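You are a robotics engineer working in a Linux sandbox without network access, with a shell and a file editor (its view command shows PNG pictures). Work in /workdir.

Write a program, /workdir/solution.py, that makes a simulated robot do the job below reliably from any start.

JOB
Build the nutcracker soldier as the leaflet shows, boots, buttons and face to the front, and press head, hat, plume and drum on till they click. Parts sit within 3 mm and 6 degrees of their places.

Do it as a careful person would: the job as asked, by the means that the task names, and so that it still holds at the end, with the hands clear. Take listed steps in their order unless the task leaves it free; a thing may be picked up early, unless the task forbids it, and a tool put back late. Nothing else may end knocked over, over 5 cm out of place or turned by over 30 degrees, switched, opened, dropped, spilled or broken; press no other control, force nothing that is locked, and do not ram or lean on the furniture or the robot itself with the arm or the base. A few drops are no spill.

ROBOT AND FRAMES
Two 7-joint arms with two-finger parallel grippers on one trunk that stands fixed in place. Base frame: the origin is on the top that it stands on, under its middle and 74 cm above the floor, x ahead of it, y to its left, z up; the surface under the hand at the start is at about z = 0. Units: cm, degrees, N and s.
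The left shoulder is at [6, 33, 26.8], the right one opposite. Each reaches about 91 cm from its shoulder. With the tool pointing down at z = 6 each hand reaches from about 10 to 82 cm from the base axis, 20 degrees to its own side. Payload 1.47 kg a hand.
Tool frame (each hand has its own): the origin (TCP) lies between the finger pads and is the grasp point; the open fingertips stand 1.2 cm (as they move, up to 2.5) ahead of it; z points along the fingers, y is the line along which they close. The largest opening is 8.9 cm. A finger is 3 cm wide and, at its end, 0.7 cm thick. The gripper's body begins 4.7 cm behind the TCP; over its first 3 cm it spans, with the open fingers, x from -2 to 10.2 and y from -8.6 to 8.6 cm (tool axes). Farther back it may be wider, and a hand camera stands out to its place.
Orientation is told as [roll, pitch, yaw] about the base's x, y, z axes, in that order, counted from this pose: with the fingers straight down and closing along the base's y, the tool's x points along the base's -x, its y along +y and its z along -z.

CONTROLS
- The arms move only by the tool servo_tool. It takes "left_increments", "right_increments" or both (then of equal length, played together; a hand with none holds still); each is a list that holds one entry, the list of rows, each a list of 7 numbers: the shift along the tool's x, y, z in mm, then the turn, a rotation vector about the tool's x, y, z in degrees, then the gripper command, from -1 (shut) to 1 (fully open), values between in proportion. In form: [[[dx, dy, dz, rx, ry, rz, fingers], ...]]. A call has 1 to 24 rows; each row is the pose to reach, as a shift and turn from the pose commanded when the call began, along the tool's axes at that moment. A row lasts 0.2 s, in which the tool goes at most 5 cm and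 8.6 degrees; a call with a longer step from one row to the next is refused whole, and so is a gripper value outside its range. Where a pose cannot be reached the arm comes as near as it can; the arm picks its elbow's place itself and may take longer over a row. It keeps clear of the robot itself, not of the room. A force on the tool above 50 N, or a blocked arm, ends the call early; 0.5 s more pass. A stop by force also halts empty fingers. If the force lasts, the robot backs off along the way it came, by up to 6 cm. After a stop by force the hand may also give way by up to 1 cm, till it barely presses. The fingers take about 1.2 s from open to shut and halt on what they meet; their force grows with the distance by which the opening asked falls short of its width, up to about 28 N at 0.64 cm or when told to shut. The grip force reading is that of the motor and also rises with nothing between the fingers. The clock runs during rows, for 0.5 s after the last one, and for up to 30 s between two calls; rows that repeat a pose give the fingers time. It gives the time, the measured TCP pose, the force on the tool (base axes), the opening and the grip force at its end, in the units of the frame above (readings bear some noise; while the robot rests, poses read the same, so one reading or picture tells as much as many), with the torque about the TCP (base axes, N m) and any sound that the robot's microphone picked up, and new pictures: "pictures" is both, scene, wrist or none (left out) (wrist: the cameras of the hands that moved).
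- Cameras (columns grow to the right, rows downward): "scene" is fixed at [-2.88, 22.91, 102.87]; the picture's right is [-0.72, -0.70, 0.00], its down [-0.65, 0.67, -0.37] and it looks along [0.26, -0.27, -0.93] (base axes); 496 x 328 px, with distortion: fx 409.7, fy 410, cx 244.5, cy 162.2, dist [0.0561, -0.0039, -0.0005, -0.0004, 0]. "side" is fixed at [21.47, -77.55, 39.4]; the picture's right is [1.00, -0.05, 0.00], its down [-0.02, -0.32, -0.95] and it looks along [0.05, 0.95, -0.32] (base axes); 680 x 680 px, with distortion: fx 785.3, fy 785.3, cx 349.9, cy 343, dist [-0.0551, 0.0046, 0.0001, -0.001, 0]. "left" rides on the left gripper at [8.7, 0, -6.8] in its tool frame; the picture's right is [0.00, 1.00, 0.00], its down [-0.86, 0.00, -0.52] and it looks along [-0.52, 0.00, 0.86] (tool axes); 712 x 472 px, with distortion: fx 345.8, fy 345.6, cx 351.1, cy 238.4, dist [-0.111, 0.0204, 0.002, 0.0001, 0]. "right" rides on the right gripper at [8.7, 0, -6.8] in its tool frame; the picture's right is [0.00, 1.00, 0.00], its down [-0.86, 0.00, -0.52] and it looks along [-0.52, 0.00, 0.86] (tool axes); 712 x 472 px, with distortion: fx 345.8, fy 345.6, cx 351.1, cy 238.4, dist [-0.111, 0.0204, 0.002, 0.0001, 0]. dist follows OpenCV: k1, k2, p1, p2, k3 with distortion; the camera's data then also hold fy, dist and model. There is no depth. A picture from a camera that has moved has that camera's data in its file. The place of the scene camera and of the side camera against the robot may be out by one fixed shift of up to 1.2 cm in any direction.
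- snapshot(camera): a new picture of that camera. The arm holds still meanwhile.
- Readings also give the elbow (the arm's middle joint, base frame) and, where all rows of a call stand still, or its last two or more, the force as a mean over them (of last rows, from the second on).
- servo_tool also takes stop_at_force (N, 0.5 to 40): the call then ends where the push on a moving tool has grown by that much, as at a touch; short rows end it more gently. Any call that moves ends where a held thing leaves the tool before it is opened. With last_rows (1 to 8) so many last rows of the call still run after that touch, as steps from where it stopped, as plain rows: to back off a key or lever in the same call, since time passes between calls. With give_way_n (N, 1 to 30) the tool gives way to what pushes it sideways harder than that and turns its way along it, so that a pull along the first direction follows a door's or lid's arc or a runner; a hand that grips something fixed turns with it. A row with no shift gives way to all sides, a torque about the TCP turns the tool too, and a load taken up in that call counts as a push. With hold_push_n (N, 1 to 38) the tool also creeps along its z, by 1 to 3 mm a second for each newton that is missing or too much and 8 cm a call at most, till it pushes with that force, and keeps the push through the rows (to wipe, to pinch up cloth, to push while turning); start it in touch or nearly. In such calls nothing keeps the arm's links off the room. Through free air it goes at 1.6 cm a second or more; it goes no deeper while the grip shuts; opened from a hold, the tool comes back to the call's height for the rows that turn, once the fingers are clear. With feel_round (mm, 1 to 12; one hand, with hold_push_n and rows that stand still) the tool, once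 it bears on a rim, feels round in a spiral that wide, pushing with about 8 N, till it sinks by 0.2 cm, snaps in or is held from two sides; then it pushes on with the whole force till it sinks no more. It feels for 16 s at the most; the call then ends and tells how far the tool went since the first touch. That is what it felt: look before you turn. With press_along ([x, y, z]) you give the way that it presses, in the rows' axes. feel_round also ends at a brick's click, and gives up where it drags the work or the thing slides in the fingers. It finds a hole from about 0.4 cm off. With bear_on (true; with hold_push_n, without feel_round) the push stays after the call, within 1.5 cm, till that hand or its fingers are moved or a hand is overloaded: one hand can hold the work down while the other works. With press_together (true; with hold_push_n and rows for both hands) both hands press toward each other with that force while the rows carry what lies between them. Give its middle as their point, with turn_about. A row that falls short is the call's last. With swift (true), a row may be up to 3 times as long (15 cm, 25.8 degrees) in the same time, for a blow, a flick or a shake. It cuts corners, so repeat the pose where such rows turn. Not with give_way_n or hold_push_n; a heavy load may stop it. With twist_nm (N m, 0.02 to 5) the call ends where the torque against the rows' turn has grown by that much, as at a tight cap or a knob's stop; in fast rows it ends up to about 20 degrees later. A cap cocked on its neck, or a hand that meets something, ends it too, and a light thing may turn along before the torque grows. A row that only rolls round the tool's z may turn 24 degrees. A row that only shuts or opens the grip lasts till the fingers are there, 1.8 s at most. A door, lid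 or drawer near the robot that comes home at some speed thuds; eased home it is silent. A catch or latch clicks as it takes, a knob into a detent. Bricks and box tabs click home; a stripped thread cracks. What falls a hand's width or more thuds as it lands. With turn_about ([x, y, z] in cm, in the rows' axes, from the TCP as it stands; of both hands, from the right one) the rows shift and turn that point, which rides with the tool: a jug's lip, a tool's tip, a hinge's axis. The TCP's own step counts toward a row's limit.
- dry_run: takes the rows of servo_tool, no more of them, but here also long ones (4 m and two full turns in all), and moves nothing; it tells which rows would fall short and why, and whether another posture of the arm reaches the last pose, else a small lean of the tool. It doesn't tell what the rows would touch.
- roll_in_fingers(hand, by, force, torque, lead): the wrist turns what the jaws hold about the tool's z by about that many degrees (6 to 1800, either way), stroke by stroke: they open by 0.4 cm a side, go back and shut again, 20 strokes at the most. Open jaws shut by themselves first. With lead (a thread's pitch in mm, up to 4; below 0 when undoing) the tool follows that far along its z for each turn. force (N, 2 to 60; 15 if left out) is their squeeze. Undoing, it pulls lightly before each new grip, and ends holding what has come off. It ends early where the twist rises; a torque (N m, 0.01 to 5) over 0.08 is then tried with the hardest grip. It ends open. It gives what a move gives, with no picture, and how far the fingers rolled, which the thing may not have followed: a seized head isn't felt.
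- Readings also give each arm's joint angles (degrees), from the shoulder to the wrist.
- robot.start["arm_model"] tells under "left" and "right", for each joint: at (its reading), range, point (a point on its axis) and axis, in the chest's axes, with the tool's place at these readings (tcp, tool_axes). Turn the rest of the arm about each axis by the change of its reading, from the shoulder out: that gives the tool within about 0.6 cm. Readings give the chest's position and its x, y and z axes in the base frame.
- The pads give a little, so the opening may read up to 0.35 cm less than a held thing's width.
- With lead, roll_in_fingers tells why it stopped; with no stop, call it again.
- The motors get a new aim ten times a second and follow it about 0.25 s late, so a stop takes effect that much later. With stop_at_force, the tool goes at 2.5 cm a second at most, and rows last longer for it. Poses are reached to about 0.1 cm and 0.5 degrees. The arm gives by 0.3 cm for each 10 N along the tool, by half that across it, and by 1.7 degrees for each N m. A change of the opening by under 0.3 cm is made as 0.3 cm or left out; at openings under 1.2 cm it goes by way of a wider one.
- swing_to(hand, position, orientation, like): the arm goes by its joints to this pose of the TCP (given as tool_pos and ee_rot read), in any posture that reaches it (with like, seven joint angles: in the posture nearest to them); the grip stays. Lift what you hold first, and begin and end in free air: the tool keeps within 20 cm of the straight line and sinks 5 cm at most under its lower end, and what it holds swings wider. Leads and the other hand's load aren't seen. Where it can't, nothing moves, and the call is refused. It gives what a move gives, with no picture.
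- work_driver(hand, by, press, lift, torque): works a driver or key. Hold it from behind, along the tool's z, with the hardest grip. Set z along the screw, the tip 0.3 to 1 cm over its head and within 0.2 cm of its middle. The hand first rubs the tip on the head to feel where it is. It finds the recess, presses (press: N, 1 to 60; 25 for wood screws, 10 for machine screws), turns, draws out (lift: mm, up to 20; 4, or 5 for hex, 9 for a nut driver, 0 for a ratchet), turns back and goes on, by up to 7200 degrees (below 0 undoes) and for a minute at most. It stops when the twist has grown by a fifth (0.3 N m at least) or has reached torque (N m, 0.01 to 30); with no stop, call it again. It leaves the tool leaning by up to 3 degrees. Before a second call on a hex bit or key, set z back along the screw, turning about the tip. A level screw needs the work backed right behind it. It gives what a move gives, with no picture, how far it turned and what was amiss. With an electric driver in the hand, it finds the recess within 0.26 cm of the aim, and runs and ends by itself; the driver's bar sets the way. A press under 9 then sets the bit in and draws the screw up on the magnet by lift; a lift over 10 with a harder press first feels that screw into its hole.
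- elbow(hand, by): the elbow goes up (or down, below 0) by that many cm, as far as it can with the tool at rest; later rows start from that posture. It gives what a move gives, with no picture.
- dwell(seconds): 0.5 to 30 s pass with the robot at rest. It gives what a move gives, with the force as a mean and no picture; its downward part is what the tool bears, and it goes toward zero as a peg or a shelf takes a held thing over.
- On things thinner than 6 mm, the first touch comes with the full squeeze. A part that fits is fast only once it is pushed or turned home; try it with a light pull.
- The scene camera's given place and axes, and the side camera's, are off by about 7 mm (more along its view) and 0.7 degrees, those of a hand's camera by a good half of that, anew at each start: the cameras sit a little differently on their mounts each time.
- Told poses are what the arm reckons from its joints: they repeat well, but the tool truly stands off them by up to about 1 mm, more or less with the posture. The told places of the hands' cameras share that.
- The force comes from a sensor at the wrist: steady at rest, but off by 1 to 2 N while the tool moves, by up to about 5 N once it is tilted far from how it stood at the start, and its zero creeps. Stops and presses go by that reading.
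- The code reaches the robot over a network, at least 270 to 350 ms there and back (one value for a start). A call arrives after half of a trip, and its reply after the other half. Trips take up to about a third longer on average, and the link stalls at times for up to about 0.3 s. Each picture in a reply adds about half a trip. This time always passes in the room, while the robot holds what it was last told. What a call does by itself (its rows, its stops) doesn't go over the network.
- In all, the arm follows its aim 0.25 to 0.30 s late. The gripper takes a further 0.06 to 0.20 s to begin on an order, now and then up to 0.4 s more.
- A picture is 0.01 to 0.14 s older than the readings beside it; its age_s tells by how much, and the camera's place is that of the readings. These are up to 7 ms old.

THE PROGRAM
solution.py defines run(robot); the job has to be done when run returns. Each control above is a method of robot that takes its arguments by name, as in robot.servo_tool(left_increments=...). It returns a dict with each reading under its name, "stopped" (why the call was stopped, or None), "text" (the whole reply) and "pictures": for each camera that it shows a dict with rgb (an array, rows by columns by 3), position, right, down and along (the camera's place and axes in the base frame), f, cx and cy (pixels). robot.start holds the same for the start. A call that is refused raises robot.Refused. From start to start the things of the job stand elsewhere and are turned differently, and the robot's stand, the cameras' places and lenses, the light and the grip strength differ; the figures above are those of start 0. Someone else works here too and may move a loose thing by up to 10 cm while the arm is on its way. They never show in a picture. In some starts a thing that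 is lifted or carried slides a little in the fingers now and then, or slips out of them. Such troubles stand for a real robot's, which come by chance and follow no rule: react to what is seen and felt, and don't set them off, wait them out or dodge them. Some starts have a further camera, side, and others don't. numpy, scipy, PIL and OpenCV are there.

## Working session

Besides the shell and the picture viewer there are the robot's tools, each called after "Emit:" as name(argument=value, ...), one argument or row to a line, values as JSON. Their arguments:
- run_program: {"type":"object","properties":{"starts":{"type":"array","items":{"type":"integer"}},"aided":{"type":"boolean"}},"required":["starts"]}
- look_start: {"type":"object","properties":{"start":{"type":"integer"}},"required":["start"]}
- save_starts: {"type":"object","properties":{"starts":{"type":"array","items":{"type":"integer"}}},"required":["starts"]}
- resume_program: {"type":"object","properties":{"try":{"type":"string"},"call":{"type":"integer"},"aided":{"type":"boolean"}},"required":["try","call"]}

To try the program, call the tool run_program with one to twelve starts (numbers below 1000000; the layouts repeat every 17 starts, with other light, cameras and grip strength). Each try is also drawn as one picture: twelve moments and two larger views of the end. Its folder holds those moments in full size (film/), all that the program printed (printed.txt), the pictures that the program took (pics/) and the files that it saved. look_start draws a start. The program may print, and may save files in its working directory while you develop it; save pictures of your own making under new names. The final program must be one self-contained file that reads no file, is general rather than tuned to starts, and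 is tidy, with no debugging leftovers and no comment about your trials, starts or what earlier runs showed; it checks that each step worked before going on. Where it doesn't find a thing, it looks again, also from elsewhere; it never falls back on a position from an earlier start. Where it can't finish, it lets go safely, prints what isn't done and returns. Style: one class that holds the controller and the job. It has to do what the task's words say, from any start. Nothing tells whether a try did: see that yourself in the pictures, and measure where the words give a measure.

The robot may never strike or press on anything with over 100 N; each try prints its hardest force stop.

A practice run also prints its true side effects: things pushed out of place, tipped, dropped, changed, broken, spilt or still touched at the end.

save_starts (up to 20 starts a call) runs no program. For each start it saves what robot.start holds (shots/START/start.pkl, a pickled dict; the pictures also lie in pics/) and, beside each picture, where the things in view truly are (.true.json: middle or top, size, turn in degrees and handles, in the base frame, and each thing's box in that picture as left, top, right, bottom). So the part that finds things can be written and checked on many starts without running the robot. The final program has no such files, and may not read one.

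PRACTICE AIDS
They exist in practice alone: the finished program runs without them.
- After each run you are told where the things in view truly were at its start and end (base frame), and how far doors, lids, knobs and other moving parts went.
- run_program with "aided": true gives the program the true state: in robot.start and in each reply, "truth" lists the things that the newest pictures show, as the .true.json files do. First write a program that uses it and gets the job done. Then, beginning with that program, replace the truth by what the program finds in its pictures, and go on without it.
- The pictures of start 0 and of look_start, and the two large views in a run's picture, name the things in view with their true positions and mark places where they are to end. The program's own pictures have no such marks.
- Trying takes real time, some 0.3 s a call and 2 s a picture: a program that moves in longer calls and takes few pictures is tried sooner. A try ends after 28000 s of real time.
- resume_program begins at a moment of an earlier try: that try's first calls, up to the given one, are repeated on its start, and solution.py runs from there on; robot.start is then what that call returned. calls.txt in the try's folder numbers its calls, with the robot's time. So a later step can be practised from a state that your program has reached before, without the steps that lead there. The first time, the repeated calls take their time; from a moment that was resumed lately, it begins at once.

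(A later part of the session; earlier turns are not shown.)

```bash
cd /workdir/dev; cat p5_do.py | sed -n 1,420p
```

```text
    # ---------------------------------------------------------------------------- taking

    def start_of(self, hand, paths, costs):
        """Goes to the start of the best of these paths, for a picture; gives its index or None."""
        self.park(OTHER[hand])
        plan = self.cheapest(hand, paths, costs, self.carried_balls(hand), self.robot_balls(OTHER[hand]))
        return plan.index if plan and self.travel(hand, plan, "wrist") else None

    def back_off(self, hand, distance):
        self.move(hand, [self.aim[hand] @ shift(z=-distance)], pace=1.0)

    def take(self, thing, plan):
        """Grips a part as planned; tells whether it is in the hand."""
        hand, width, planned = plan.hand, thing.shape.width, thing.pose @ plan.grasp
        thing.gape = plan.gape
        self.set_fingers(hand, width + thing.gape)
        if self.start_of(hand, self.pick_paths(thing, planned[None]), np.zeros(1)) is None:
            self.failures.append((hand, planned))
            return False
        self.inspect(thing, self.observe(hand))
        distance, angle = gap(planned, thing.pose @ plan.grasp)
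        self.note('inspect', '%.2f %.1f' % (distance, angle), [t.name for t in self.lost_things()])
        if self.lost_things() or distance > 0.4 or angle > 6:
            return False
        path = self.pick_paths(thing, (thing.pose @ plan.grasp)[None])[0]
        self.move(hand, path[1:3], pace=2.5, pictures="wrist")
        if self.arrived(hand, path[2]):
            thing.lost = not thing.seat and self.has_moved(thing, self.picture(hand))
            if thing.lost:
                self.note('moved late')
                self.back_off(hand, 4.0)
                return False
            untouched = self.move(hand, path[3:4], pace=0.5, stop_at_force=6)
            if untouched and self.arrived(hand, path[3]):
                self.set_fingers(hand, 0.0)
                if -0.45 < self.opening(hand) - width < 0.3:
                    thing.hand, thing.gripped, thing.views, thing.studied = hand, width, [], False
                    thing.grip = thing.taken = self.centred(thing)
                    return True
                self.set_fingers(hand, width + thing.gape)
                untouched = False
            thing.lost = not (untouched or thing.seat)
            self.move(hand, path[1:2], pace=1.0)
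        self.note('take failed', self.opening(hand))
        self.failures.append((hand, planned))
        return False

    def centred(self, thing):
        """A part's place in the hand once the fingers have pushed its axis to their middle."""
        into_tool = inverse(self.tool(thing.hand))
        found = into_tool @ self.held(thing).frame
        axis = unit(found[:3, 2] * [1, 0, 1])
        wanted = frame(np.cross(Y, axis), Y, axis, found[:3, 3] * [1, 0, 1])
        return wanted @ inverse(found) @ into_tool @ thing.pose

    def let_go(self, thing, pose):
        """Opens the hand that holds a part, which then stands at this pose, and draws back."""
        hand, thing.hand = thing.hand, None
        self.shift_stack(thing, pose)
        if thing.kind == "staff":
            self.set_fingers(hand, thing.shape.width + EASING)
        self.set_fingers(hand, thing.shape.width + RELEASE)
        self.back_off(hand, 6.0)

    # --------------------------------------------------------------------------- placing

    def deviation(self, part, seat):
        """How a part is off a seat: the shift of its joint, its tilt and its spin."""
        joint = shift(z=part.shape.joint)
        off = inverse(self.goal(seat) @ joint) @ part.pose @ joint
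        return off[:3, 3], angle_between(off[:3, 2], Z), np.degrees(np.arctan2(off[1, 0], off[0, 0]))

    def sits_in(self, part, seat):
        away, tilt, _ = self.deviation(part, seat)
        return np.linalg.norm(away) < seat.depth - 0.45 and tilt < 25

    def short_of(self, part, seat):
        """How far a part still is from home, along its joint."""
        joint = (0, 0, part.shape.joint)
        return self.way_out(seat) @ (transform(part.pose, joint) - transform(self.goal(seat), joint))

    def carry_to(self, thing, seats):
        """Carries a held part to over the handiest of the seats; gives it and the part's turn in it."""
        hand, options, paths, costs = thing.hand, [], [], []
        for seat in seats:
            twirls = spins(Z, AZIMUTHS if seat.any_spin or (thing.shape.turns_freely and seat.base) else [0])
            tools = self.goal(seat) @ twirls @ inverse(thing.grip)
            options += [(seat, twirl) for twirl in twirls]
            paths += list(self.place_paths(seat, tools))
            costs += list(self.tightness(tools, thing, RELEASE, 0.0))
        index = self.start_of(hand, np.array(paths), np.array(costs)) if options else None
        return None if index is None or not thing.hand else options[index]

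    def line_up(self, thing, seat, twirl, offset):
        """Brings a held part just before its seat by sight; gives the tool's pose for it at home."""
        hand = thing.hand
        for look in range(4):
            view = self.observe(hand)
            self.check_grip(thing, view)
            seen = not seat.base or self.check_base(seat, view)
            home = moved_by(self.goal(seat) @ twirl @ inverse(thing.grip), offset)
            hover = self.place_paths(seat, home[None])[0, 1]
            self.note('line', seen, untwist(inverse(self.goal(seat) @ twirl) @ thing.pose), untwist(inverse(thing.taken) @ thing.grip))
            if not seen or self.tightness(home, thing, RELEASE, -0.1) == np.inf:
                return None
            distance, angle = gap(self.aim[hand], hover)
            if look and distance < 0.07 and angle < 1.5:
                break
            if not (self.move(hand, [hover], pace=0.6, pictures="wrist", stop_at_force=5) and thing.hand):
                return None
        return home

    def lower_in(self, thing, seat, home):
        """Lowers a held part into its joint, and stirs it where it meets the rim; tells whether it went in."""
        hand, rim, rest = thing.hand, max(seat.depth - 0.3, 0.5), self.force(thing.hand)
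        self.move(hand, [moved_by(home, (seat.depth - 0.45) * Z)], pace=0.15, stop_at_force=3)
        self.note('in', untwist(inverse(home) @ self.tool(hand)), '%.2f' % self.short_of(thing, seat))
        if thing.hand and rim < self.short_of(thing, seat) < seat.depth + 0.2:
            self.servo(hand, moved_by([self.aim[hand]] * len(STIRRING), STIRRING), pictures="none",
                       hold_push_n=max(3 + float(rest[2]), 1), press_along=(-self.aim[hand][2, :3]).tolist())
            self.note('stirred', '%.2f' % self.short_of(thing, seat))
        if not thing.hand or self.short_of(thing, seat) > rim:
            return False
        for force in (4, 4, 5, 6):
            self.move(hand, [moved_by(home, -0.1 * Z)], pace=0.15, stop_at_force=force)
            self.note('home', '%.2f' % self.short_of(thing, seat))
            if not thing.hand or self.short_of(thing, seat) < 0.7:
                return bool(thing.hand)
        return False

    def slide_in(self, thing, seat, home):
        """Slides an arm's peg into the coat, watching that the figure does not give way instead.

        Tells whether it went in far enough to hold. Pulling a tight peg out again would lift the coat.
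        """
        hand, coat, way = thing.hand, self.things[seat.base], self.way_out(seat)
        upright, foot = coat.pose, self.things["plinth"].pose @ shift(0, 0.8, PLINTH_TOP)
        leaning = Record(things=[coat], frame=foot, slack=(0.05, 0.05, 0.02, 0.5, 2.0, 0.1))
        for left in (1.2, 0.8, 0.35, -0.1):
            self.move(hand, [moved_by(home, left * way)], pace=0.15, pictures="wrist", stop_at_force=5)
            if not thing.hand:
                break
            view = self.picture(hand)
            self.backdrop([view])
            self.fit([leaning], [view], (20, 10, 4, 2))
            short = self.short_of(thing, seat)
            self.note('slide', left, '%.2f' % short, untwist(inverse(upright) @ coat.pose), self.force(hand))
            if short - left > 0.33:
                break
        coat.pose = upright
        if thing.hand and 0.2 < short < 0.75:
            self.move(hand, [moved_by(home, short * way)], pace=0.15)
        return bool(thing.hand) and short < 0.75

    def press(self, hand, home, most):
        """Presses down, from a touch near the tool's home pose, till a click; tells if there was one."""
        snaps, rest = self.snaps, self.force(hand)
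        for _ in range(9):
            offset = self.tool(hand)[:3, 3] - home[:3, 3]
            if self.snaps > snaps or self.force(hand)[2] - rest[2] > most or offset[2] < -0.8:
                break
            self.move(hand, [moved_by(self.aim[hand], [*(-0.7 * offset[:2]), -0.17])], pace=0.1)
            self.note('press', self.tool(hand)[:3, 3] - home[:3, 3], self.force(hand) - rest, self.state.get('heard'))
        self.move(hand, [moved_by(home, (self.tool(hand)[2, 3] - home[2, 3] + 0.05) * Z)], pace=0.3)
        return self.snaps > snaps

    def put(self, thing, seats):
        """Puts a held part into one of the seats and lets go; tells whether that worked."""
        hand, chosen = thing.hand, self.carry_to(thing, seats)
        if not chosen:
            return False
        (seat, twirl), snaps = chosen, self.snaps
        sideways = thing.kind == "arm" and seat.base == "coat"
        for offset, spin in ARM_TRIES if sideways else PEG_TRIES:
            home = self.line_up(thing, seat, twirl @ turn(Z, spin), self.things["plinth"].pose[:3, :3] @ offset)
            if home is None:
                return False
            if (self.slide_in if sideways else self.lower_in)(thing, seat, home):
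                break
            self.move(hand, self.place_paths(seat, home[None])[0, 1:2], pace=0.3, pictures="wrist")
            if not thing.hand:
                return False
        else:
            return False
        if seat.clicks and thing.shape.turns_freely and self.snaps == snaps:
            self.press(hand, home, 13)
        if not thing.hand:
            return False
        thing.clicked, short = seat.clicks and self.snaps > snaps, self.short_of(thing, seat)
        self.let_go(thing, moved_by(self.goal(seat) @ twirl, short * (short > 0.2) * self.way_out(seat)))
        if any(seat is each for each in STEPS[thing.kind]):
            thing.seat, thing.fault, thing.corrections = seat, 0.0, 0
        else:
            thing.lost = True
        return True

    def set_down(self, thing):
        """Lowers a held part onto the table in the open, as it hangs, and lets go."""
        hand, balls = thing.hand, self.carried_balls(thing.hand)
        tools = spins(Z, AZIMUTHS) @ self.tool(hand)
        tools[:, :3, 3] = 0
        tools[:, 2, 3] = (balls[:, 3] - transform(tools, balls[:, :3])[..., 2]).max(-1)
        tools = np.reshape([spot @ tools for spot in self.open_spots(thing)], (-1, 4, 4))
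        paths = np.stack([moved_by(tools, 3 * Z), moved_by(tools, 0.5 * Z)], 1)
        self.start_of(hand, paths, np.where(self.room(paths[:, 1], balls) > 0.2, 0.0, np.inf))
        height = (transform(self.tool(hand), balls[:, :3])[:, 2] - balls[:, 3]).min()
        self.move(hand, [moved_by(self.aim[hand], -(height + 0.3) * Z)], pace=0.4, stop_at_force=3)
        if thing.hand:
            self.let_go(thing, shift(*thing.pose[:2, 3]))
        thing.seat, thing.lost = None, True

    def empty_hands(self):
        """Fingers that have lost a part may have shut on its peg: then it is set down."""
        while self.dropped:
            hand, thing = self.dropped.pop()
            self.call("dwell", seconds=2.0)
            if self.opening(hand) > 0.4:
                self.note('CAUGHT', thing.name, self.opening(hand))
                pads = transform(inverse(thing.grip), (0, 0, fingertip(0.8) - 1.2))
                thing.grip = thing.grip @ shift(z=pads[2] - thing.shape.height + 0.6)
                thing.hand, thing.gripped = hand, self.opening(hand)
                self.set_down(thing)

    def deliver(self, thing, seat):
        """Lifts a gripped part and puts it into a seat, or else down in a safe place."""
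        hand = thing.hand
        self.move(hand, [moved_by(self.aim[hand], 4 * Z)], pace=1.0, pictures="wrist")
        if thing.hand:
            self.measure_grip(thing)
        for _ in range(2):
            if not thing.hand or self.put(thing, [seat]):
                return
            self.note('put failed')
            if thing.hand:
                print(f"The {thing.kind} did not go in.")
                self.move(hand, [moved_by(self.aim[hand], 1.5 * self.way_out(seat) + 3 * Z)], pace=1.0)
                self.audit(self.things["plinth"])
                self.recover()
        self.failures.append((hand, self.goal(seat) @ inverse(thing.grip)))
        if thing.hand and not self.put(thing, self.stands(thing)) and thing.hand:
            self.set_down(thing)
        if not thing.hand and self.recover():
            self.audit(self.things["plinth"])

    def reach_for(self, thing, paths, costs, opening, least=0.15):
        """Takes the handier hand, with this opening, along the best of these paths (n, 3, 4, 4) to
        its second pose, from which on it may touch the thing; gives the plan, or None.

        The hand keeps at least so much room from all other things.
        """
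        balls = hand_balls(opening)
        room = self.room(paths[:, 1], balls)
        paths, costs, room = paths[room > 0.15], costs[room > 0.15], room[room > 0.15]
        if not len(paths):
            return None
        for tools in densify(paths[:, 1::-1], 1.5, 15.0).swapaxes(0, 1):
            clear = room > 0.15
            room[clear] = np.minimum(room[clear], self.room(tools[clear], balls))
        for tools in densify(paths, 1.5, 15.0).swapaxes(0, 1):
            clear = room > 0.15
            others = self.room(tools[clear], balls, [thing.name])
            room[clear] = np.minimum(room[clear], others) * (others > least)
        costs = np.where(room > 0.15, costs - room, np.inf)
        plans = [self.cheapest(hand, paths, costs, balls, self.parked_balls(OTHER[hand])) for hand in HANDS]
        plan = min(filter(None, plans), key=lambda each: each.cost + self.parked(each.hand), default=None)
        self.note('reach', thing.name, np.isfinite(costs).sum(), plan and (plan.hand, round(plan.cost, 1), plan.index))
        if not plan or plan.cost > MARGINAL - 5:
            return None
        self.set_fingers(plan.hand, opening)
        if self.start_of(plan.hand, plan.path[None], np.zeros(1)) is None:
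            return None
        return plan if self.move(plan.hand, plan.path[1:2], pace=1.0, stop_at_force=4) else None

    def pushes(self, thing):
        """The level shifts by which a part can slide, each with a cost that falls with the room it gains."""
        balls = self.load_balls(thing, thing.pose)
        slabs = [self.things[name] for name in ("rack", "plinth")]
        beneath = [slab.name for slab in slabs if floor_under(self.middle(thing), [slab])]
        obstacles = self.obstacles([thing.name] + beneath) + STAND
        lengths = np.arange(13.0)
        shifts = spins(Z, AZIMUTHS)[:, None, :3, 0] * lengths[:, None]
        room = (distance_to(obstacles, shifts[:, :, None] + balls[:, :3]) - balls[:, 3]).min(-1)
        ends = self.middle(thing) + shifts
        outside = np.maximum(np.abs(ends[..., :2] - TABLE_MIDDLE) - TABLE_HALF + 10, 0).sum(-1)
        costs = (0.15 * lengths + 0.3 * outside - np.minimum(room, 3) + self.random.uniform(0, 0.5, room.shape)
                 - 0.5 * np.minimum(distance_to(obstacles, ends + 8 * Z), 10))
        for place in self.cramped:
            costs += np.maximum(6 - np.linalg.norm(ends - place, axis=-1), 0)
        free = (np.minimum.accumulate(room, 1) > min(room[0, 0], 0.5) - 0.3) & np.isin(lengths, (3, 7, 12))
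        return zip(shifts[free], costs[free] - costs.min())

    def pushing_poses(self, floor):
        """The tool's poses (n, 4, 4) that have the shut fingertips just over the floor, and their leans."""
        choices = [(0, 0, roll) for roll in range(0, 360, 45)]
        choices += product(range(0, 360, 30), (25, 45, 65), range(0, 360, 90))
        tools = np.array([turn(Z, toward) @ turn(Y, lean) @ turn(Z, roll) @ TOOL_DOWN @ shift(z=0.3 - fingertip(0.0))
                          for toward, lean, roll in choices])
        balls = hand_balls(0.0)
        lifts = 0.25 + (balls[:, 3] - transform(tools, balls[:, :3])[..., 2]).max(-1)
        tools[:, 2, 3] += floor + lifts
        return tools[lifts < 1.6], np.array(choices)[lifts < 1.6, 1]

    def shove(self, thing):
        """Pushes a part that cannot be gripped where it lies to a freer place, with shut fingertips."""
        corners = transform(thing.pose, thing.shape.corners)
        hands, leans = self.pushing_poses(corners[:, 2].min())
        middle, bounds, paths, costs = self.middle(thing), placed(thing.shape.bounds, thing.pose), [], []
        self.cramped.append(middle)
        for (push, cost), apart in product(self.pushes(thing), (1.3, 2.1)):
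            way, across = unit(push), unit(np.cross(Z, push))
            extent = (corners - middle) @ across
            glancing = np.abs(np.sin(2 * np.radians(angle_between(way, thing.pose[:3, 2]))))
            for aside in np.linspace(extent.min(), extent.max(), 7):
                line = middle + aside * across + np.outer(np.arange(-14, 8, 0.2), way)
                tools = moved_by(hands, line[np.argmax(distance_to(bounds, line) < apart) - 1] * [1, 1, 0])
                paths.append(np.stack([tools @ shift(z=-5.0), tools, moved_by(tools, push + (apart - 1) * way)], 1))
                costs.append(cost + 0.4 * abs(aside) + 4 * (aside / np.ptp(extent)) ** 2 + glancing + leans / 100)
        plan = paths and self.reach_for(thing, np.concatenate(paths), np.concatenate(costs), 0.0)
        if plan:
            start = self.tool(plan.hand)[:3, 3]
            self.move(plan.hand, plan.path[2:], pace=0.4, stop_at_force=6)
            pushed = self.tool(plan.hand)[:3, 3] - start
            self.note('SHOVE', thing.name, self.middle(thing), pushed)
            thing.pose = moved_by(thing.pose, pushed * [1, 1, 0])
            self.move(plan.hand, plan.path[1::-1], pace=1.0, stop_at_force=6)

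    def press_with_fingertips(self, thing):
        """Presses a part home from above."""
        height, opening = PRESS_AT[thing.kind]
        tools = thing.pose @ shift(z=height) @ spins(Z, AZIMUTHS) @ TOOL_DOWN @ shift(z=-fingertip(opening))
        paths = np.stack([moved_by(tools, 4 * Z), moved_by(tools, 0.8 * Z), tools], 1)
        plan = self.reach_for(thing, paths, np.zeros(len(paths)), opening)
        if plan:
            hand, snaps = plan.hand, self.snaps
            self.move(hand, plan.path[2:], pace=0.15, stop_at_force=3)
            thing.clicked = self.snaps > snaps or self.press(hand, plan.path[2], 30)
            self.shift_stack(thing, moved_by(thing.pose, -thing.clicked * self.short_of(thing, thing.seat) * Z))
            self.back_off(hand, 5.0)

    def nudge(self, arm):
        """Pushes an arm's shoulder home, or else its hand under the shoulder, with an edge of the shut fingertips.

        They meet a shoulder where it has sagged to and lead it onto the line of its hole, lest the peg jam.
        """
        goal, radius, away = self.goal(arm.seat), arm.shape.width / 2, self.deviation(arm, arm.seat)[0]
        spot, swung = goal @ shift(radius - 0.1, 0, arm.shape.joint), transform(inverse(goal) @ arm.pose, Z)[1]
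        if away[0] < 0.5 * abs(swung):
            spot, away = goal @ turn(Z, np.copysign(90, swung)) @ shift(radius, 0, 1.0), abs(swung) * X
        self.note('nudge', '%.2f %.2f' % (self.short_of(arm, arm.seat), swung))
        choices = product(range(-90, 91, 15), range(45, 91, 15), range(0, 360, 90))
        tools = np.array([spot @ turn(X, lean) @ turn(Y, slant) @ shift((0.7 if roll % 180 else 1.5) * (slant < 90))
                          @ turn(Z, roll) @ TOOL_DOWN @ shift(z=-fingertip(0.0)) for lean, slant, roll in choices])
        before = moved_by(tools, spot[:3, :3] @ (away + 0.6 * X))
        plan = self.reach_for(arm, np.stack([before @ shift(z=-4.0), before, tools], 1), np.zeros(len(tools)), 0.0)
        if plan:
            steps = np.array([away, 0.6 * away * X, (0, 0, 0)]) @ spot[:3, :3].T
            self.move(plan.hand, moved_by([plan.path[2]] * 3, steps), pace=0.1, stop_at_force=4)
            self.move(plan.hand, plan.path[1:2], pace=0.1)
            self.back_off(plan.hand, 4.0)

    def stand_up(self, staff):
        """Grips the staff as it leans in its hole, brings it upright and eases the fingers off it."""
        upright = self.goal(staff.seat) @ turn(Z, self.deviation(staff, staff.seat)[2])
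        choices = np.array([(height, side * slant, azimuth) for (height, slant), side, azimuth
                            in product(STAFF_HOLDS, (-1, 1), AZIMUTHS)])
        tools = np.array([staff.pose @ shift(z=height) @ turn(Z, azimuth) @ turn(Y, slant) @ TOOL_DOWN
                          @ shift(z=0.7 - fingertip(0.6)) for height, slant, azimuth in choices])
        paths = np.stack([tools @ shift(z=-6.0), tools, tools], 1)
        for opening in (2.0, 1.5):
            plan = self.reach_for(staff, paths, -0.15 * choices[:, 0], opening, least=0.3)
            if plan:
                self.set_fingers(plan.hand, 0.0)
                self.note('standup', self.opening(plan.hand), np.round(plan.path[1][2, 2:], 2))
                self.move(plan.hand, [upright @ inverse(staff.pose) @ self.aim[plan.hand]], pace=0.1)
                self.set_fingers(plan.hand, self.opening(plan.hand) + EASING)
                self.set_fingers(plan.hand, opening)
                self.shift_stack(staff, upright)
                self.back_off(plan.hand, 6.0)
                return

    def straighten(self, thing):
        """Grips a part that is in its seat, and turns and pushes it to its place; tells whether it got hold of it."""
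        thing.gape = RELEASE
        seat, plan = thing.seat, self.plan_transfer(thing, [thing.seat])
        self.note('straighten', plan and round(plan.cost, 1))
        if not (plan and (plan.cost < 5 or thing.fault > 1) and self.take(thing, plan)):
            return False
        twirl = turn(Z, self.deviation(thing, seat)[2] * thing.shape.turns_freely)
        pose = moved_by(self.goal(seat) @ twirl, seat.clicks * self.short_of(thing, seat) * Z)
        home = moved_by(pose @ inverse(thing.grip), 0.07 * Z)
        self.move(plan.hand, [home], pace=0.3, stop_at_force=8)
        self.move(plan.hand, [moved_by(home, -0.15 * self.way_out(seat))], pace=0.15, stop_at_force=6)
        if thing.hand:
            self.let_go(thing, pose)
        return True

    def correct(self, thing):
        """Sets right what is amiss with a seated part. An arm that stands a little off is first just nudged."""
        short = self.short_of(thing, thing.seat)
        print(f"The {thing.kind} " + ("is not true yet." if self.crooked(thing) else "has not clicked yet."))
        if not self.crooked(thing):
            self.press_with_fingertips(thing)
        elif thing.kind == "staff" and short < 0.2:
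            self.stand_up(thing)
        elif thing.kind != "arm":
            self.straighten(thing)
        elif (0.08 < short < 0.85 and thing.corrections % 3 < 2) or not self.straighten(thing):
            self.nudge(thing)

    # ------------------------------------------------------------------------- the job

    def audit(self, thing):
        """Looks at the figure from its front and measures a part, or for the plinth all parts.

        A part in the hand hides too much, so then only the plinth is measured.
        """
        plinth = self.things["plinth"]
        whole, front = thing is plinth, np.degrees(np.arctan2(*plinth.pose[1::-1, 1]))
        target = transform(thing.pose, (0, 0, 10.0 if whole else min(thing.shape.height / 2, 2.5)))
        views = self.views_of(target, front + np.array([-25, 25]), 35, 27 if whole else 20)
```

```bash
cd /workdir/dev; sed -n 420,600p p5_do.py; sed -n 236,325p p4_job.py
```

```text
        views = self.views_of(target, front + np.array([-25, 25]), 35, 27 if whole else 20)
        if not views:
            return
        self.backdrop(views)
        plinth.lost = self.fit([self.at_rest(plinth)], views, (8, 4, 2))[0] < 0.4
        for part in [] if plinth.lost or self.load(views[0].hand) else self.stack(plinth)[1:]:
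            if part.seat and (whole or part is thing or (thing.seat and part.name == thing.seat.base)):
                self.measure(part, views)

    def best_fit(self, part, poses, views):
        """Fits a seated part from each of the poses and keeps the best; gives its share of edges found."""
        fits = []
        for pose in poses:
            self.shift_stack(part, pose)
            group = self.at_rest(part)
            fits.append((self.fit([group], views, (8, 4, 2))[0], group.score, part.pose))
        share, _, pose = max(fits, key=lambda each: each[1])
        self.shift_stack(part, pose)
        return share

    def measure(self, part, views):
        """Finds what share of its tolerance a seated part is off its place, or that it has come out."""
        goal = self.goal(part.seat)
        share = self.best_fit(part, [part.pose, goal], views)
        if (share < 0.7 or part.kind == "staff") and not part.clicked:
            plain = part.pose
            askew = self.best_fit(part, [plain] + [goal @ off for off in ASKEW.get(part.kind, [])], views)
            if askew > 0.45:
                share = askew
            else:
                self.shift_stack(part, plain)
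        if part.kind in ("leg", "head") and not part.clicked:
            share = self.find_spin(part, views, self.at_rest)
        gone = share < 0.45 and any(self.has_moved(part, view) for view in views)
        if not part.clicked and (gone or not self.sits_in(part, part.seat)):
            self.note('gone', part.name, share)
            print(f"The {part.kind} has come out of its seat.")
            for rider in self.stack(part):
                rider.seat, rider.clicked, rider.lost = None, False, True
            part.lost, part.views = share < 0.7, list(views)
            return
        away, tilt, spin = self.deviation(part, part.seat)
        waits = part.seat.clicks and not part.clicked
        middle = transform(inverse(goal), self.middle(part)) - part.shape.height / 2 * Z
        part.fault = max(*np.linalg.norm(np.array([away, middle]) * [1, 1, not waits], axis=1) / 0.3,
                         np.hypot(tilt, spin * (not part.shape.turns_freely)) / 6)
        part.views = list(views) if self.needs_work(part) else []
        self.note('audit', part.name, '%.2f' % share, away, 't %.1f s %.1f' % (tilt, spin * (not part.shape.turns_freely)), '%.2f' % part.fault)
        if part.fault < 0.8 and not self.needs_work(part):
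            self.shift_stack(part, goal @ turn(Z, spin))

    def crooked(self, part):
        """Whether a seated part is worth a correction. The parts that others are lined up with are
        set closely while they can still be reached, and so are the arms and the staff, which sag."""
        next_one, sags = {"leg": "coat", "coat": "head", "head": "hat"}.get(part.kind), part.kind in ("arm", "staff")
        close = 0.45 if next_one and not self.things[next_one].seat else 0.55 if sags else 0.8
        tries = 16 if sags else 7
        return part.fault > (close if part.corrections < 3 else 0.8) and part.corrections < tries and not part.clicked

    def needs_work(self, part):
        return not part.seat or self.crooked(part) or (part.seat.clicks and not part.clicked and part.corrections < 10)

    def transfer(self, thing, seats):
        """Takes a loose part one step nearer to its seat."""
        plans = []
        for gape in (GAPE, NARROW_GAPE):
            if all(plan.cost > MARGINAL for plan in plans):
                thing.gape = gape
                plans += filter(None, [self.plan_step(thing, seats)])
        plan = min(plans, key=lambda each: each.cost - 6 * each.gape, default=None)
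        self.note('plan', plan and (plan.gape, plan.hand, plan.seat.base, round(plan.cost, 1), untwist(plan.grasp)))
        if not plan:
            self.shove(thing)
            thing.lost = True
        elif self.take(thing, plan):
            self.deliver(thing, plan.seat)

    def work_on(self, thing, seats):
        """Does the next thing that this part needs."""
        if not thing.seat:
            if not thing.studied:
                self.study(thing)
            if not thing.lost:
                self.transfer(thing, seats)
        else:
            self.correct(thing)
            thing.corrections += 1
        if thing.seat:
            self.audit(thing)

    def look_round(self):
        for hand in HANDS:
            self.move(hand, [moved_by(self.aim[hand], max(37 - self.aim[hand][2, 3], 0.1) * Z)])
        views = self.survey()
        self.find_all(views)
        for _ in range(3):
            if self.lost_things():
                views = []
            if not self.recover():
                return
            top = transform(self.things["plinth"].pose, (0, 0, PLINTH_TOP))
            for hand in HANDS:
                views += self.views_of(top, (0, 180), 80, 14, [hand]) + self.views_of(top, (45,), 35, 20, [hand])
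            if not self.lost_things():
                break
        self.calibrate(views, (8, 4, 2, 2))
        self.note('mount', *[untwist(inverse(CAMERA_MOUNT) @ self.mount[hand]) for hand in HANDS])

    def pending(self):
        """The parts that need work, of the first step in the leaflet that has any."""
        parts = [thing for kind in STEPS for thing in self.things.values()
                 if thing.kind == kind and self.needs_work(thing)]
        return [part for part in parts if part.kind == parts[0].kind]

    def next_part(self):
        """The part to work on next, with the seats it may take."""
        parts = self.pending()
        for part in parts:
            if part.seat:
                return part, [part.seat]
        return self.first_of(parts, self.free_seats(parts[0])) if parts else (None, [])

    def build(self):
        """Works through the leaflet. The whole figure is checked before the staff stands in
        the way of an arm, and at the end."""
        checked = False
        for _ in range(40):
            self.checkpoint('next')
            if not self.recover():
                return
            thing, seats = self.next_part()
            if not checked and (not thing or (thing.kind == "staff" and not thing.seat)):
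                self.audit(self.things["plinth"])
                checked = True
                continue
            if not thing or not self.see_through(thing, seats):
                return
            checked = False

    def see_through(self, thing, seats):
        """Works on a part till it is done, or an earlier one needs work; tells whether the job can go on."""
        for _ in range(14):
            self.checkpoint(thing.name)
            self.work_on(thing, seats)
            if thing.hand or not self.recover():
                return False
            if thing.name not in [part.name for part in self.pending()]:
                return True
        return bool(thing.seat)

    def finish(self):
        """Puts down what the hands still hold, takes them clear and tells how the job stands."""
        for hand in HANDS:
            if self.load(hand):
                self.set_down(self.load(hand))
            self.park(hand)
        undone = [thing.name for thing in self.things.values() if thing.kind in STEPS
                  and (not thing.seat or thing.fault > 1 or thing.clicked != thing.seat.clicks)]
        print("Not done: " + ", ".join(undone) if undone else "The soldier is built.")

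    def do_job(self):
        try:
            self.look_round()
            self.build()
        except self.robot.Refused as refusal:
            print("A call was refused:", refusal)
        finally:
            self.finish()


def run(robot):
    Builder(robot).do_job()

    # --------------------------------------------------------------- planning a transfer

    def goal(self, seat):
        return self.things[seat.base].pose @ seat.offset if seat.base else seat.offset

    def way_out(self, seat):
        return self.goal(seat)[:3, :3] @ seat.way if seat.base else Z

    def tightness(self, tools, thing, wider, least):
        """A cost for each tool pose (..., 4, 4) by the room round a hand that opens at a part."""
        width = thing.shape.width
        closed = hand_balls(width)
        balls = np.vstack([hand_balls(width + wider), closed[closed[:, 3] == PAD_BALL]])
        room = self.room(tools, balls, skip=[thing.name])
        return np.where(room > least, np.maximum(0.9 - room, 0) + 5 * np.maximum(0.25 - room, 0), np.inf)

    def pick_paths(self, thing, tools):
        """For grasps (n, 4, 4): look from above, come in along the fingers, grip and lift."""
        balls = hand_balls(thing.shape.width + thing.gape)
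        back = tools @ shift(z=-7.0)
        lowest = (transform(back, balls[:, :3])[..., 2] - balls[:, 3]).min(-1)
        look = moved_by(back, np.outer(np.maximum(11 - lowest, 0.5), Z))
        return np.stack([look, back, tools @ shift(z=-3.0), tools, moved_by(tools, 4 * Z)], 1)

    def place_paths(self, seat, tools):
        """For the tool's poses (n, 4, 4) at a seat: look, hover, push home and draw back."""
        goal = self.goal(seat)
        way = self.way_out(seat)
        outward = unit((goal[:3, 3] - transform(self.things["plinth"].pose, (0, 0.8, 0))) * [1, 1, 0])
        aside = 1.2 * outward * (seat.base == "plinth" and abs(seat.offset[0, 3]) > 1)
        hover = moved_by(tools, (seat.depth + 0.4) * way)
        look = moved_by(hover, 2.4 * Z + aside + 4.0 * way * [1, 1, 0])
        return np.stack([look, hover, tools, tools @ shift(z=-6.0)], 1)

    def path_costs(self, hand, thing, paths, wider):
        """What it costs this arm to follow paths (n, k, 4, 4) while the other one is parked."""
        balls = hand_balls(thing.shape.width + wider)
        cost = np.full(len(paths), np.inf)
        clear = self.room(densify(paths, 3.5, 15.0), balls, skip=[thing.name]).min(1) > 0.05
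        if clear.any():
            cost[clear] = self.assess(hand, paths[clear], balls, self.parked_balls(OTHER[hand]))[0]
        for failed_hand, tool in self.failures:
            distance, angle = gap(tool, paths[:, -2])
            cost += 4.0 * (failed_hand == hand) * (distance < 2) * (angle < 20)
        return np.where(cost < MARGINAL + 7, cost, np.inf)

    def plan_transfer(self, thing, seats):
        """The best hand, grasp and seat for a part, or None if no single grasp will do."""
        if not seats:
            return None
        grasps, own = grasp_choices(thing.shape, thing.pose)
        poses = [thing.pose] + [self.goal(seat) for seat in seats]
        costs, usable = np.full((len(poses),) + own.shape, np.inf), np.isfinite(own)
        costs[0][usable] = own[usable] + self.tightness(poses[0] @ grasps[usable], thing, thing.gape, 0.12)
        usable = np.isfinite(costs[0])
        index, pairs, twirls = np.arange(costs.size).reshape(costs.shape), [], []
        for stage, seat in enumerate(seats, 1):
            free = seat.any_spin or (thing.shape.turns_freely and seat.base)
            wanted = np.broadcast_to(usable.any(1, keepdims=True), own.shape) if free else usable
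            costs[stage][wanted] = self.tightness(poses[stage] @ grasps[wanted], thing, RELEASE, 0.12)
            twirls += [(stage, twirl) for twirl in range(len(AZIMUTHS) if free else 1)]
        for stage, twirl in twirls:
            both = np.stack([index[0], np.roll(index[stage], twirl, axis=1)], -1)
            best = costs.ravel()[both].sum(-1).argmin(-1)
            pairs.append(np.take_along_axis(both, best[..., None, None], 2).reshape(-1, 2))
        pairs = np.vstack(pairs)
        pairs = pairs[np.isfinite(costs.ravel()[pairs].sum(1))]
        strain = np.full((2, costs.size), np.nan)
        resting_hand = np.array([[0.4 * self.parked(hand)] for hand in HANDS])
        while len(pairs):
            total = (costs.ravel() + np.nan_to_num(strain, nan=0.5, posinf=np.inf))[:, pairs].sum(2) + resting_hand
            side, best = np.unravel_index(total.argmin(), total.shape)
            if np.isinf(total[side, best]):
                break
            if not np.isnan(strain[side, pairs[best]]).any():
                return Record(hand=HANDS[side], cost=total[side, best], seat=seats[pairs[best, 1] // own.size - 1],
                              grasp=grasps.reshape(-1, 4, 4)[pairs[best, 0]], gape=thing.gape)
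            queue = pairs[np.argsort(total[side])[:np.isfinite(total[side]).sum()]].ravel()
            queue = np.array(list(dict.fromkeys(queue[np.isnan(strain[side, queue])]))[:48])
            for stage in np.unique(queue // own.size):
                some = queue[queue // own.size == stage]
                tools = poses[stage] @ grasps.reshape(-1, 4, 4)[some % own.size]
                paths = self.place_paths(seats[stage - 1], tools) if stage else self.pick_paths(thing, tools)
                strain[side, some] = self.path_costs(HANDS[side], thing, paths, RELEASE if stage else thing.gape)
        return None

    def open_spots(self, thing):
        """The freest place of the table on either side of the robot."""
        places = np.stack(np.meshgrid(np.arange(16, 46, 2), np.arange(-24, 37, 2), [2.0]), -1).reshape(-1, 3)
```

```bash
cd /workdir/dev; cat dev.py; cut -c1-170 ../runs/037_start147/calls.txt | sed -n 1,6p; grep -n "" ../runs/037_start147/calls.txt | cut -c1-150 | sed -n 280,400p
```

```text
from core import *
import pickle,time,sys,os,glob,traceback,warnings; warnings.simplefilter('ignore')
np.set_printoptions(precision=2,suppress=True,linewidth=220)
ALLSEATS=[s for v in STEPS.values() for s in v]
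class Dev(Builder):
    def __init__(s,robot):
        super().__init__(robot); s.log=open('log.pkl','wb'); s.first=robot.start; pickle.dump(('start',{k:v for k,v in robot.start.items() if k!='pictures'}),s.log); s.tag='survey'; s.n=0; s.out=open('notes.txt','w'); s.t0=time.time()
    def note(s,*a):
        a=[x if not isinstance(x,tuple) else ' '.join(map(str,x)) for x in a]
        print('%d %.0f'%(s.n,s.state['clock']),s.tag,*a,file=s.out,flush=True)
    def call(s,control,**a):
        s.n+=1
        try: r=super().call(control,**a)
        except s.robot.Refused as e: s.note('REFUSED',control,e,{k:np.round(v,1) for k,v in a.items() if k in('position','orientation','like')}); raise
        pickle.dump((s.tag,dict(r,n=s.n,args=(control,a),belief={k:(t.pose,t.hand) for k,t in s.things.items()},mount=dict(s.mount))),s.log); s.log.flush()
        if r.get('stopped'): s.note('STOP',r['stopped'][:70] if 'as was asked' not in r['stopped'] else 'touch')
        if r.get('heard'): s.note('HEARD',r['heard'])
        return r
    def recover(s):
        s.empty_hands()
        if s.lost_things():
            s.note('recover',[t.name for t in s.lost_things()]); super().recover(); s.note('still lost',[t.name for t in s.lost_things()])
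        return not s.lost_things()
    def checkpoint(s,tag):
        s.tag=tag
        T={k:{a:(v if a!='seat' or v is None else [i for i,x in enumerate(ALLSEATS) if x is v][0]) for a,v in vars(t).items() if a not in('shape','views')} for k,t in s.things.items()}
        pickle.dump((T,s.mount,s.asked,s.aim),open('cp%d.pkl'%s.n,'wb'))
    def restore(s,folder,n):
        T,s.mount,s.asked,s.aim=pickle.load(open(f'{folder}/cp{n}.pkl','rb')); s.n=n
        for k,t in T.items():
            vars(s.things[k]).update(t,studied=False)
            if t['seat'] is not None: s.things[k].seat=ALLSEATS[t['seat']]
def run(robot,Dev=Dev):
    resumed=robot.start['clock']>0
    if resumed:
        folder,n=open('/workdir/dev/resume.txt').read().split(); folder='/workdir/runs/'+folder; now=robot.start
        b=Dev(Record(start=pickle.load(open(folder+'/start.pkl','rb')))); b.robot=robot; b.state=now; b.restore(folder,int(n)); pickle.dump(b.first,open('start.pkl','wb'))
    else: b=Dev(robot); pickle.dump(robot.start,open('start.pkl','wb'))
    try:
        if not resumed: b.look_round()
        b.build(); b.finish()
    except Exception: print(traceback.format_exc()[-900:])
    finally:
        import resource; print('real %.0f cpu %.0f mem %.0f'%(time.time()-b.t0,time.process_time(),resource.getrusage(0).ru_maxrss/1e3))
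1 1.5 s servo_tool
2 2.8 s servo_tool
3 6.4 s swing_to
4 13.5 s swing_to
5 14.8 s servo_tool
6 18.6 s servo_tool
280:280 890.6 s servo_tool
281:281 894.7 s servo_tool
282:282 897.7 s servo_tool
283:283 901.8 s servo_tool
284:284 906.5 s servo_tool
285:285 908.4 s servo_tool
286:286 910.8 s servo_tool
287:287 912.4 s servo_tool
288:288 914.0 s servo_tool
289:289 915.5 s servo_tool
290:290 917.1 s servo_tool
291:291 919.4 s servo_tool
292:292 923.5 s servo_tool
293:293 926.4 s servo_tool
294:294 930.7 s servo_tool
295:295 933.7 s servo_tool
296:296 937.2 s servo_tool
297:297 940.2 s servo_tool
298:298 943.4 s servo_tool
299:299 948.7 s servo_tool
300:300 950.6 s servo_tool
301:301 952.9 s servo_tool
302:302 954.8 s servo_tool
303:303 956.2 s servo_tool
304:304 957.5 s servo_tool
305:305 959.1 s servo_tool
306:306 961.3 s servo_tool
307:307 966.2 s servo_tool
308:308 969.2 s servo_tool
309:309 972.8 s servo_tool
310:310 975.8 s servo_tool
311:311 979.4 s servo_tool
312:312 982.4 s servo_tool
313:313 985.6 s servo_tool
314:314 991.3 s servo_tool
315:315 993.6 s servo_tool
316:316 995.5 s servo_tool
317:317 998.0 s servo_tool
318:318 999.9 s servo_tool
319:319 1001.3 s servo_tool
320:320 1002.7 s servo_tool
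321:321 1004.3 s servo_tool
322:322 1006.8 s servo_tool
323:323 1010.9 s servo_tool
324:324 1013.8 s servo_tool
325:325 1016.6 s servo_tool
326:326 1021.0 s swing_to
327:327 1023.1 s servo_tool
328:328 1026.0 s servo_tool
329:329 1029.4 s servo_tool
330:330 1032.2 s servo_tool
331:331 1034.4 s servo_tool
332:332 1036.9 s servo_tool
333:333 1039.2 s servo_tool
334:334 1041.0 s servo_tool
335:335 1044.2 s servo_tool
336:336 1048.5 s swing_to
337:337 1050.3 s servo_tool
338:338 1052.7 s servo_tool
339:339 1055.5 s servo_tool
340:340 1057.1 s servo_tool
341:341 1058.8 s servo_tool
342:342 1060.5 s servo_tool
343:343 1062.7 s servo_tool
344:344 1068.2 s servo_tool
345:345 1071.1 s servo_tool
346:346 1074.1 s servo_tool
347:347 1079.0 s servo_tool
348:348 1081.5 s servo_tool
349:349 1083.7 s servo_tool
350:350 1085.1 s servo_tool
351:351 1086.5 s servo_tool
352:352 1088.0 s servo_tool
353:353 1089.5 s servo_tool
354:354 1090.9 s servo_tool
355:355 1092.3 s servo_tool
356:356 1093.8 s servo_tool
357:357 1095.8 s servo_tool
358:358 1099.5 s servo_tool
359:359 1102.6 s servo_tool
360:360 1106.8 s servo_tool
361:361 1112.4 s servo_tool
362:362 1114.5 s servo_tool
363:363 1116.6 s servo_tool
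364:364 1118.9 s servo_tool
365:365 1124.0 s servo_tool
366:366 1130.0 s servo_tool
367:367 1131.2 s servo_tool
368:368 1134.0 s servo_tool
369:369 1138.4 s swing_to
370:370 1140.2 s servo_tool
371:371 1146.2 s servo_tool
372:372 1148.8 s servo_tool
373:373 1152.4 s swing_to
374:374 1156.7 s swing_to
375:375 1158.7 s servo_tool
376:376 1162.3 s servo_tool
377:377 1165.5 s servo_tool
378:378 1167.6 s servo_tool
379:379 1170.3 s servo_tool
380:380 1172.3 s servo_tool
381:381 1174.2 s servo_tool
382:382 1180.0 s servo_tool
383:383 1182.3 s servo_tool
384:384 1185.0 s servo_tool
385:385 1187.4 s servo_tool
386:386 1188.8 s servo_tool
387:387 1190.2 s servo_tool
388:388 1191.7 s servo_tool
389:389 1193.3 s servo_tool
390:390 1195.6 s servo_tool
391:391 1198.7 s servo_tool
392:392 1201.7 s servo_tool
393:393 1205.5 s servo_tool
394:394 1206.9 s servo_tool
395:395 1210.0 s swing_to
396:396 1213.4 s swing_to
397:397 1215.5 s servo_tool
398:398 1217.4 s servo_tool
399:399 1220.1 s servo_tool
400:400 1221.9 s servo_tool
```

```bash
cd /workdir/dev; grep -n -i '"leg"\|leg=' p*.py; grep -n "def grasp_choices" -A42 p0*.py; grep -n "def hand_balls" -A30 p0*.py; grep -n "^RELEASE\|^GAPE\|^NARROW_GAPE\|^MARGINAL\|^PAD_BALL\|^EASING" p*.py; cat rp.py; ls ../runs/037_start147 ../runs/037_start147/pics | head -30
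```

```text
p0b_shapes.py:116:    "leg": shape(
p0b_shapes.py:178:RACK_HOLES = {"leg": (-7, RACK_TOP - 1.3), "arm": (0, 0.5), "staff": (7, 0.5), "plume": (7, RACK_TOP - 1.2)}
p0b_shapes.py:195:    "leg": [seat_on("plinth", shift(x, 0.8, PLINTH_TOP - 1.3), 1.3) for x in (1.25, -1.25)],
p5_do.py:451:        if part.kind in ("leg", "head") and not part.clicked:
p5_do.py:474:        next_one, sags = {"leg": "coat", "coat": "head", "head": "hat"}.get(part.kind), part.kind in ("arm", "staff")
p0b_shapes.py:231:def grasp_choices(shape_, pose):
p0b_shapes.py-232-    """Tool poses in a part's frame by slant, azimuth and place on the pads, and their costs.
p0b_shapes.py-233-
p0b_shapes.py-234-    The fingers always close across the part's axis. Of a part that lies at this pose, one
p0b_shapes.py-235-    azimuth has them close level.
p0b_shapes.py-236-    """
p0b_shapes.py-237-    tip = fingertip(shape_.width)
p0b_shapes.py-238-    places = np.array([shift(aside, 0, hold) for hold in shape_.holds for aside in np.arange(-1.5, 1.6, 0.15)])
p0b_shapes.py-239-    planar = places @ spins(Y, SLANTS)[:, None] @ TOOL_DOWN @ shift(z=1.2 - tip)
p0b_shapes.py-240-    x, _, z = np.moveaxis(transform(inverse(planar), np.outer(np.arange(*shape_.shaft, 0.1), Z)), -1, 0)
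p0b_shapes.py-241-    inside = np.minimum(np.minimum(1.5 - np.abs(x), tip - z), z - tip + 3.8).clip(0, 0.7)
p0b_shapes.py-242-    contact = inside.sum(-1) / 7
p0b_shapes.py-243-    cost = np.where((contact > 0.35) & (inside.max(-1) > 0.38), 1.1 / (contact + 0.05), np.inf)
p0b_shapes.py-244-    body = hand_balls(shape_.width)
p0b_shapes.py-245-    body = body[body[:, 2] < -4]
p0b_shapes.py-246-    cost[(distance_to(shape_.bounds, transform(planar, body[:, :3])) < body[:, 3] - 0.4).any(-1)] = np.inf
p0b_shapes.py-247-    level = np.degrees(np.arctan2(pose[2, 1], pose[2, 0])) if abs(pose[2, 2]) < 0.97 else 0.0
p0b_shapes.py-248-    grasps = spins(Z, AZIMUTHS + (level + 7.5) % 15 - 7.5)[:, None] @ planar[:, None]
p0b_shapes.py-249-    cost = np.repeat(cost[:, None] + np.abs(SLANTS + 5)[:, None, None] / 120, len(AZIMUTHS), 1)
p0b_shapes.py-250-    proud = shape_.points[np.hypot(*shape_.points[:, :2].T) > shape_.width / 2 + 0.1]
p0b_shapes.py-251-    for some, their_cost in zip(grasps.reshape(-1, *grasps.shape[2:]), cost.reshape(-1, cost.shape[2])):
p0b_shapes.py-252-        x, y, z = np.moveaxis(transform(inverse(some), proud), -1, 0)
p0b_shapes.py-253-        their_cost[((np.abs(x) < 1.8) & (np.abs(y) > shape_.width / 2 + 0.1) & (z < tip + 0.3)).any(-1)] = np.inf
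p0b_shapes.py-254-    eye = transform(grasps, CAMERA_MOUNT[:3, 3]) - [0, 0, shape_.holds[0]]
p0b_shapes.py-255-    front, easy = shape_.front
p0b_shapes.py-256-    cost += np.maximum(angle_between(eye, front) - easy, 0) / 30 + np.maximum(35 - angle_between(eye, Z), 0) / 25
p0b_shapes.py-257-    return grasps, cost
p0b_shapes.py-258-
p0b_shapes.py-259-
p0b_shapes.py-260-def moved_by(poses, steps):
p0b_shapes.py-261-    """Poses (..., 4, 4) shifted by steps (..., 3) along the base's axes."""
p0b_shapes.py-262-    poses = np.array(poses)
p0b_shapes.py-263-    poses[..., :3, 3] += steps
p0b_shapes.py-264-    return poses
p0b_shapes.py-265-
p0b_shapes.py-266-
p0b_shapes.py-267-# ---------------------------------------------------------------------------- pictures
p0b_shapes.py-268-
p0b_shapes.py-269-# How far (cm and degrees) a camera may be off in one picture, and on its mount.
p0b_shapes.py-270-ARM_SLACK = np.array([0.025] * 3 + [0.035] * 3)
p0b_shapes.py-271-MOUNT_SLACK = np.array([0.35, 0.35, 0.6, 0.35, 0.35, 0.35])
p0b_shapes.py-272-# How far a held part may be off: when just taken, in a firm grip, and once it has slid in the fingers.
p0b_shapes.py-273-TAKEN = np.array([0.12, 0.06, 0.08, 0.6, 0.6, 5.0])
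p0_head.py:249:def hand_balls(opening):
p0_head.py-250-    """Balls (x, y, z, radius) in the tool frame that cover a hand and the room it needs."""
p0_head.py-251-    tip, half = fingertip(opening), opening / 2
p0_head.py-252-    knuckle = np.array([half + 1.1, tip - 4.1])
p0_head.py-253-    corner = np.array([np.interp(opening, [0, 4.5, 8.9], [4.4, 6.3, 7.7]),
p0_head.py-254-                       np.interp(opening, [0, 4.5, 8.9], [-4.1, -4.8, -6.5])])
p0_head.py-255-    finger = [(x, half + 0.33, tip - back, PAD_BALL)
p0_head.py-256-              for x in (-1.25, -0.42, 0.42, 1.25) for back in (0.33, 1.0, 1.8, 2.6, 3.4)]
p0_head.py-257-    finger += [(x, half + 0.8, tip - back, 0.65) for x in (-0.35, 0.35) for back in (1.5, 2.3, 3.1)]
p0_head.py-258-    finger += [(x, knuckle[0] - 0.2, knuckle[1] - back, 0.85) for x in (-0.8, 0.8) for back in (0, 1.3)]
p0_head.py-259-    finger += [(0, *(knuckle + share * (corner - knuckle)), 1.2) for share in (0.33, 0.66, 1.0)]
p0_head.py-260-    body = [(x, y, -5.9, 1.3) for x in (-1.0, 0.4, 1.8) for y in (0.7, 2.2, 3.7)]
p0_head.py-261-    body += [(0.3, 2.5, -8.0, 3.0), (0.2, 1.6, -11.0, 3.7), (0, 0.8, -14.0, 4.1),
p0_head.py-262-             (0, 0.9, -17.0, 4.3), (-4.3, 0.7, -9.2, 1.9), (-4.3, 0.7, -10.8, 1.9),
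p0_head.py-263-             (9.5, 0, -8.0, 2.3), (7.2, 0, -9.9, 1.0), (5.3, 0, -11.0, 1.0)]
p0_head.py-264-    side = np.vstack([finger, np.array(body) + [0, 0, 0, HAND_MARGIN]])
p0_head.py-265-    return np.vstack([side, (side * [1, -1, 1, 1])[side[:, 1] > 0]])
p0_head.py-266-
p0_head.py-267-
p0_head.py-268-def hand_solids(opening):
p0_head.py-269-    """What a hand hides from a camera, in the tool frame."""
p0_head.py-270-    tip, half = fingertip(opening), opening / 2
p0_head.py-271-    solids = [block((-2.3, 3.1), (-5.2, 5.2), (-22, -4.5)), block((3, 11.4), (-2, 2), (-12, -9.5))]
p0_head.py-272-    for side in (-1, 1):
p0_head.py-273-        solids.append(block((-1.7, 1.7), sorted(side * np.array([half - 0.15, half + 0.9])), (tip - 4, tip + 0.2)))
p0_head.py-274-        solids.append(block((-1.1, 1.1), sorted(side * np.array([half, half + 1.5])), (tip - 4, tip - 0.7)))
p0_head.py-275-        solids.append(block((-1.7, 1.7), sorted(side * np.array([half, half + 3.6])), (-6, tip - 3.1)))
p0_head.py-276-    return solids
p0_head.py-277-
p0_head.py-278-
p0_head.py:23:PAD_BALL = 0.36      # radius of the balls that cover the pads of the fingers
p0_head.py:26:MARGINAL = 20.0      # the cost of a path that is only good enough when a plan has no other
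p0b_shapes.py:209:GAPE, NARROW_GAPE, RELEASE = 1.6, 0.7, 1.1
p0b_shapes.py:210:EASING = 0.25  # by so much the fingers open first, so that they guide the staff without gripping it
"""replay helpers: builder with beliefs as logged after call n"""
from dev import *
from tv import compare,overlay,scene,kind_of,centre,OFF
from mont import mont,loadp
def at(run,n,L=None):
    L=L or loadp(run); b=Builder(Record(start=pickle.load(open(f'/workdir/runs/{run}/start.pkl','rb'))))
    r=[r for t,r in L[1:] if r['n']==n][0]; last=[r for t,r in L[1:] if r['n']<=n and 'left_tool_pos' in r][-1]
    b.state={**last,'pictures':r.get('pictures',{})}; b.mount=dict(r['mount'])
    cps=sorted(int(f.split('cp')[-1][:-4]) for f in glob.glob(f'/workdir/runs/{run}/cp*.pkl')); cp=[c for c in cps if c<n]
    if cp:
        for k,t in pickle.load(open(f'/workdir/runs/{run}/cp{cp[-1]}.pkl','rb'))[0].items():
            if t['seat'] is not None: b.things[k].seat=ALLSEATS[t['seat']]
    for k,(p,h) in r['belief'].items():
        t=b.things[k]; t.pose=p; t.hand=h
        if h: t.grip=inverse(b.tool(h))@p
    V=[b.view_from(h,p) for h,p in b.state['pictures'].items()]
    return b,(V[0] if V else None),r
def crop(b,v,im,point,half=70,scale=3):
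    s=transform(inverse(b.camera(v)),point); c=to_pixels(v,s[:2]/s[2]); M=np.array([[scale,0,scale*(half-c[0])],[0,scale,scale*(half-c[1])]])
    return cv2.warpAffine(im,M,(2*half*scale,)*2,flags=cv2.INTER_CUBIC),M
def shot(b,v,point,names=None,half=70,scale=3,gamma=.7):
    im,M=crop(b,v,(255*(v.rgb/255)**gamma).astype('u1'),point,half,scale); sc=scene(b)+v.robot
    for t in b.things.values():
        if t.pose is None or names is not None and t.name not in names: continue
        e=model_edges(placed(t.shape.solids,t.pose),sc,v,b.camera(v))
        for p in to_pixels(v,e.spots)@M[:,:2].T+M[:,2]: cv2.circle(im,(int(p[0]*16),int(p[1]*16)),16,(0,255,255),-1,cv2.LINE_AA,4)
    return im
if __name__=='__main__':
    run,name=sys.argv[1],sys.argv[2].replace('_',' '); L=loadp(run); ims=[]; lab=[]
    half=int(os.environ.get('H',75))
    for n in sys.argv[3:]:
        b,v,r=at(run,int(n),L); t=b.things[name]; c=transform(t.pose,(0,0,float(os.environ.get('Z',t.shape.height/2))))
        ims.append(shot(b,v,c,None if not os.environ.get('RAW') else [],half,max(1,round(230/half)))); q=compare(t,r['truth']) if 'truth' in r else None
        lab.append(n+(' d%s y%.0f t%.0f'%(np.round(q[0],2),q[1],q[2]) if q else ''))
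    mont(ims,min(4,len(ims)),labels=lab)
../runs/037_start147:
calls.txt
film
film.png
pics
printed.txt
solution.py

../runs/037_start147/pics:
000_left.json
000_left.png
000_right.json
000_right.png
000_scene.json
000_scene.png
000_side.json
000_side.png
007_left.json
007_left.png
008_left.json
008_left.png
010_left.json
010_left.png
011_left.json
011_left.png
016_right.json
016_right.png
017_right.json
017_right.png
019_right.json
```

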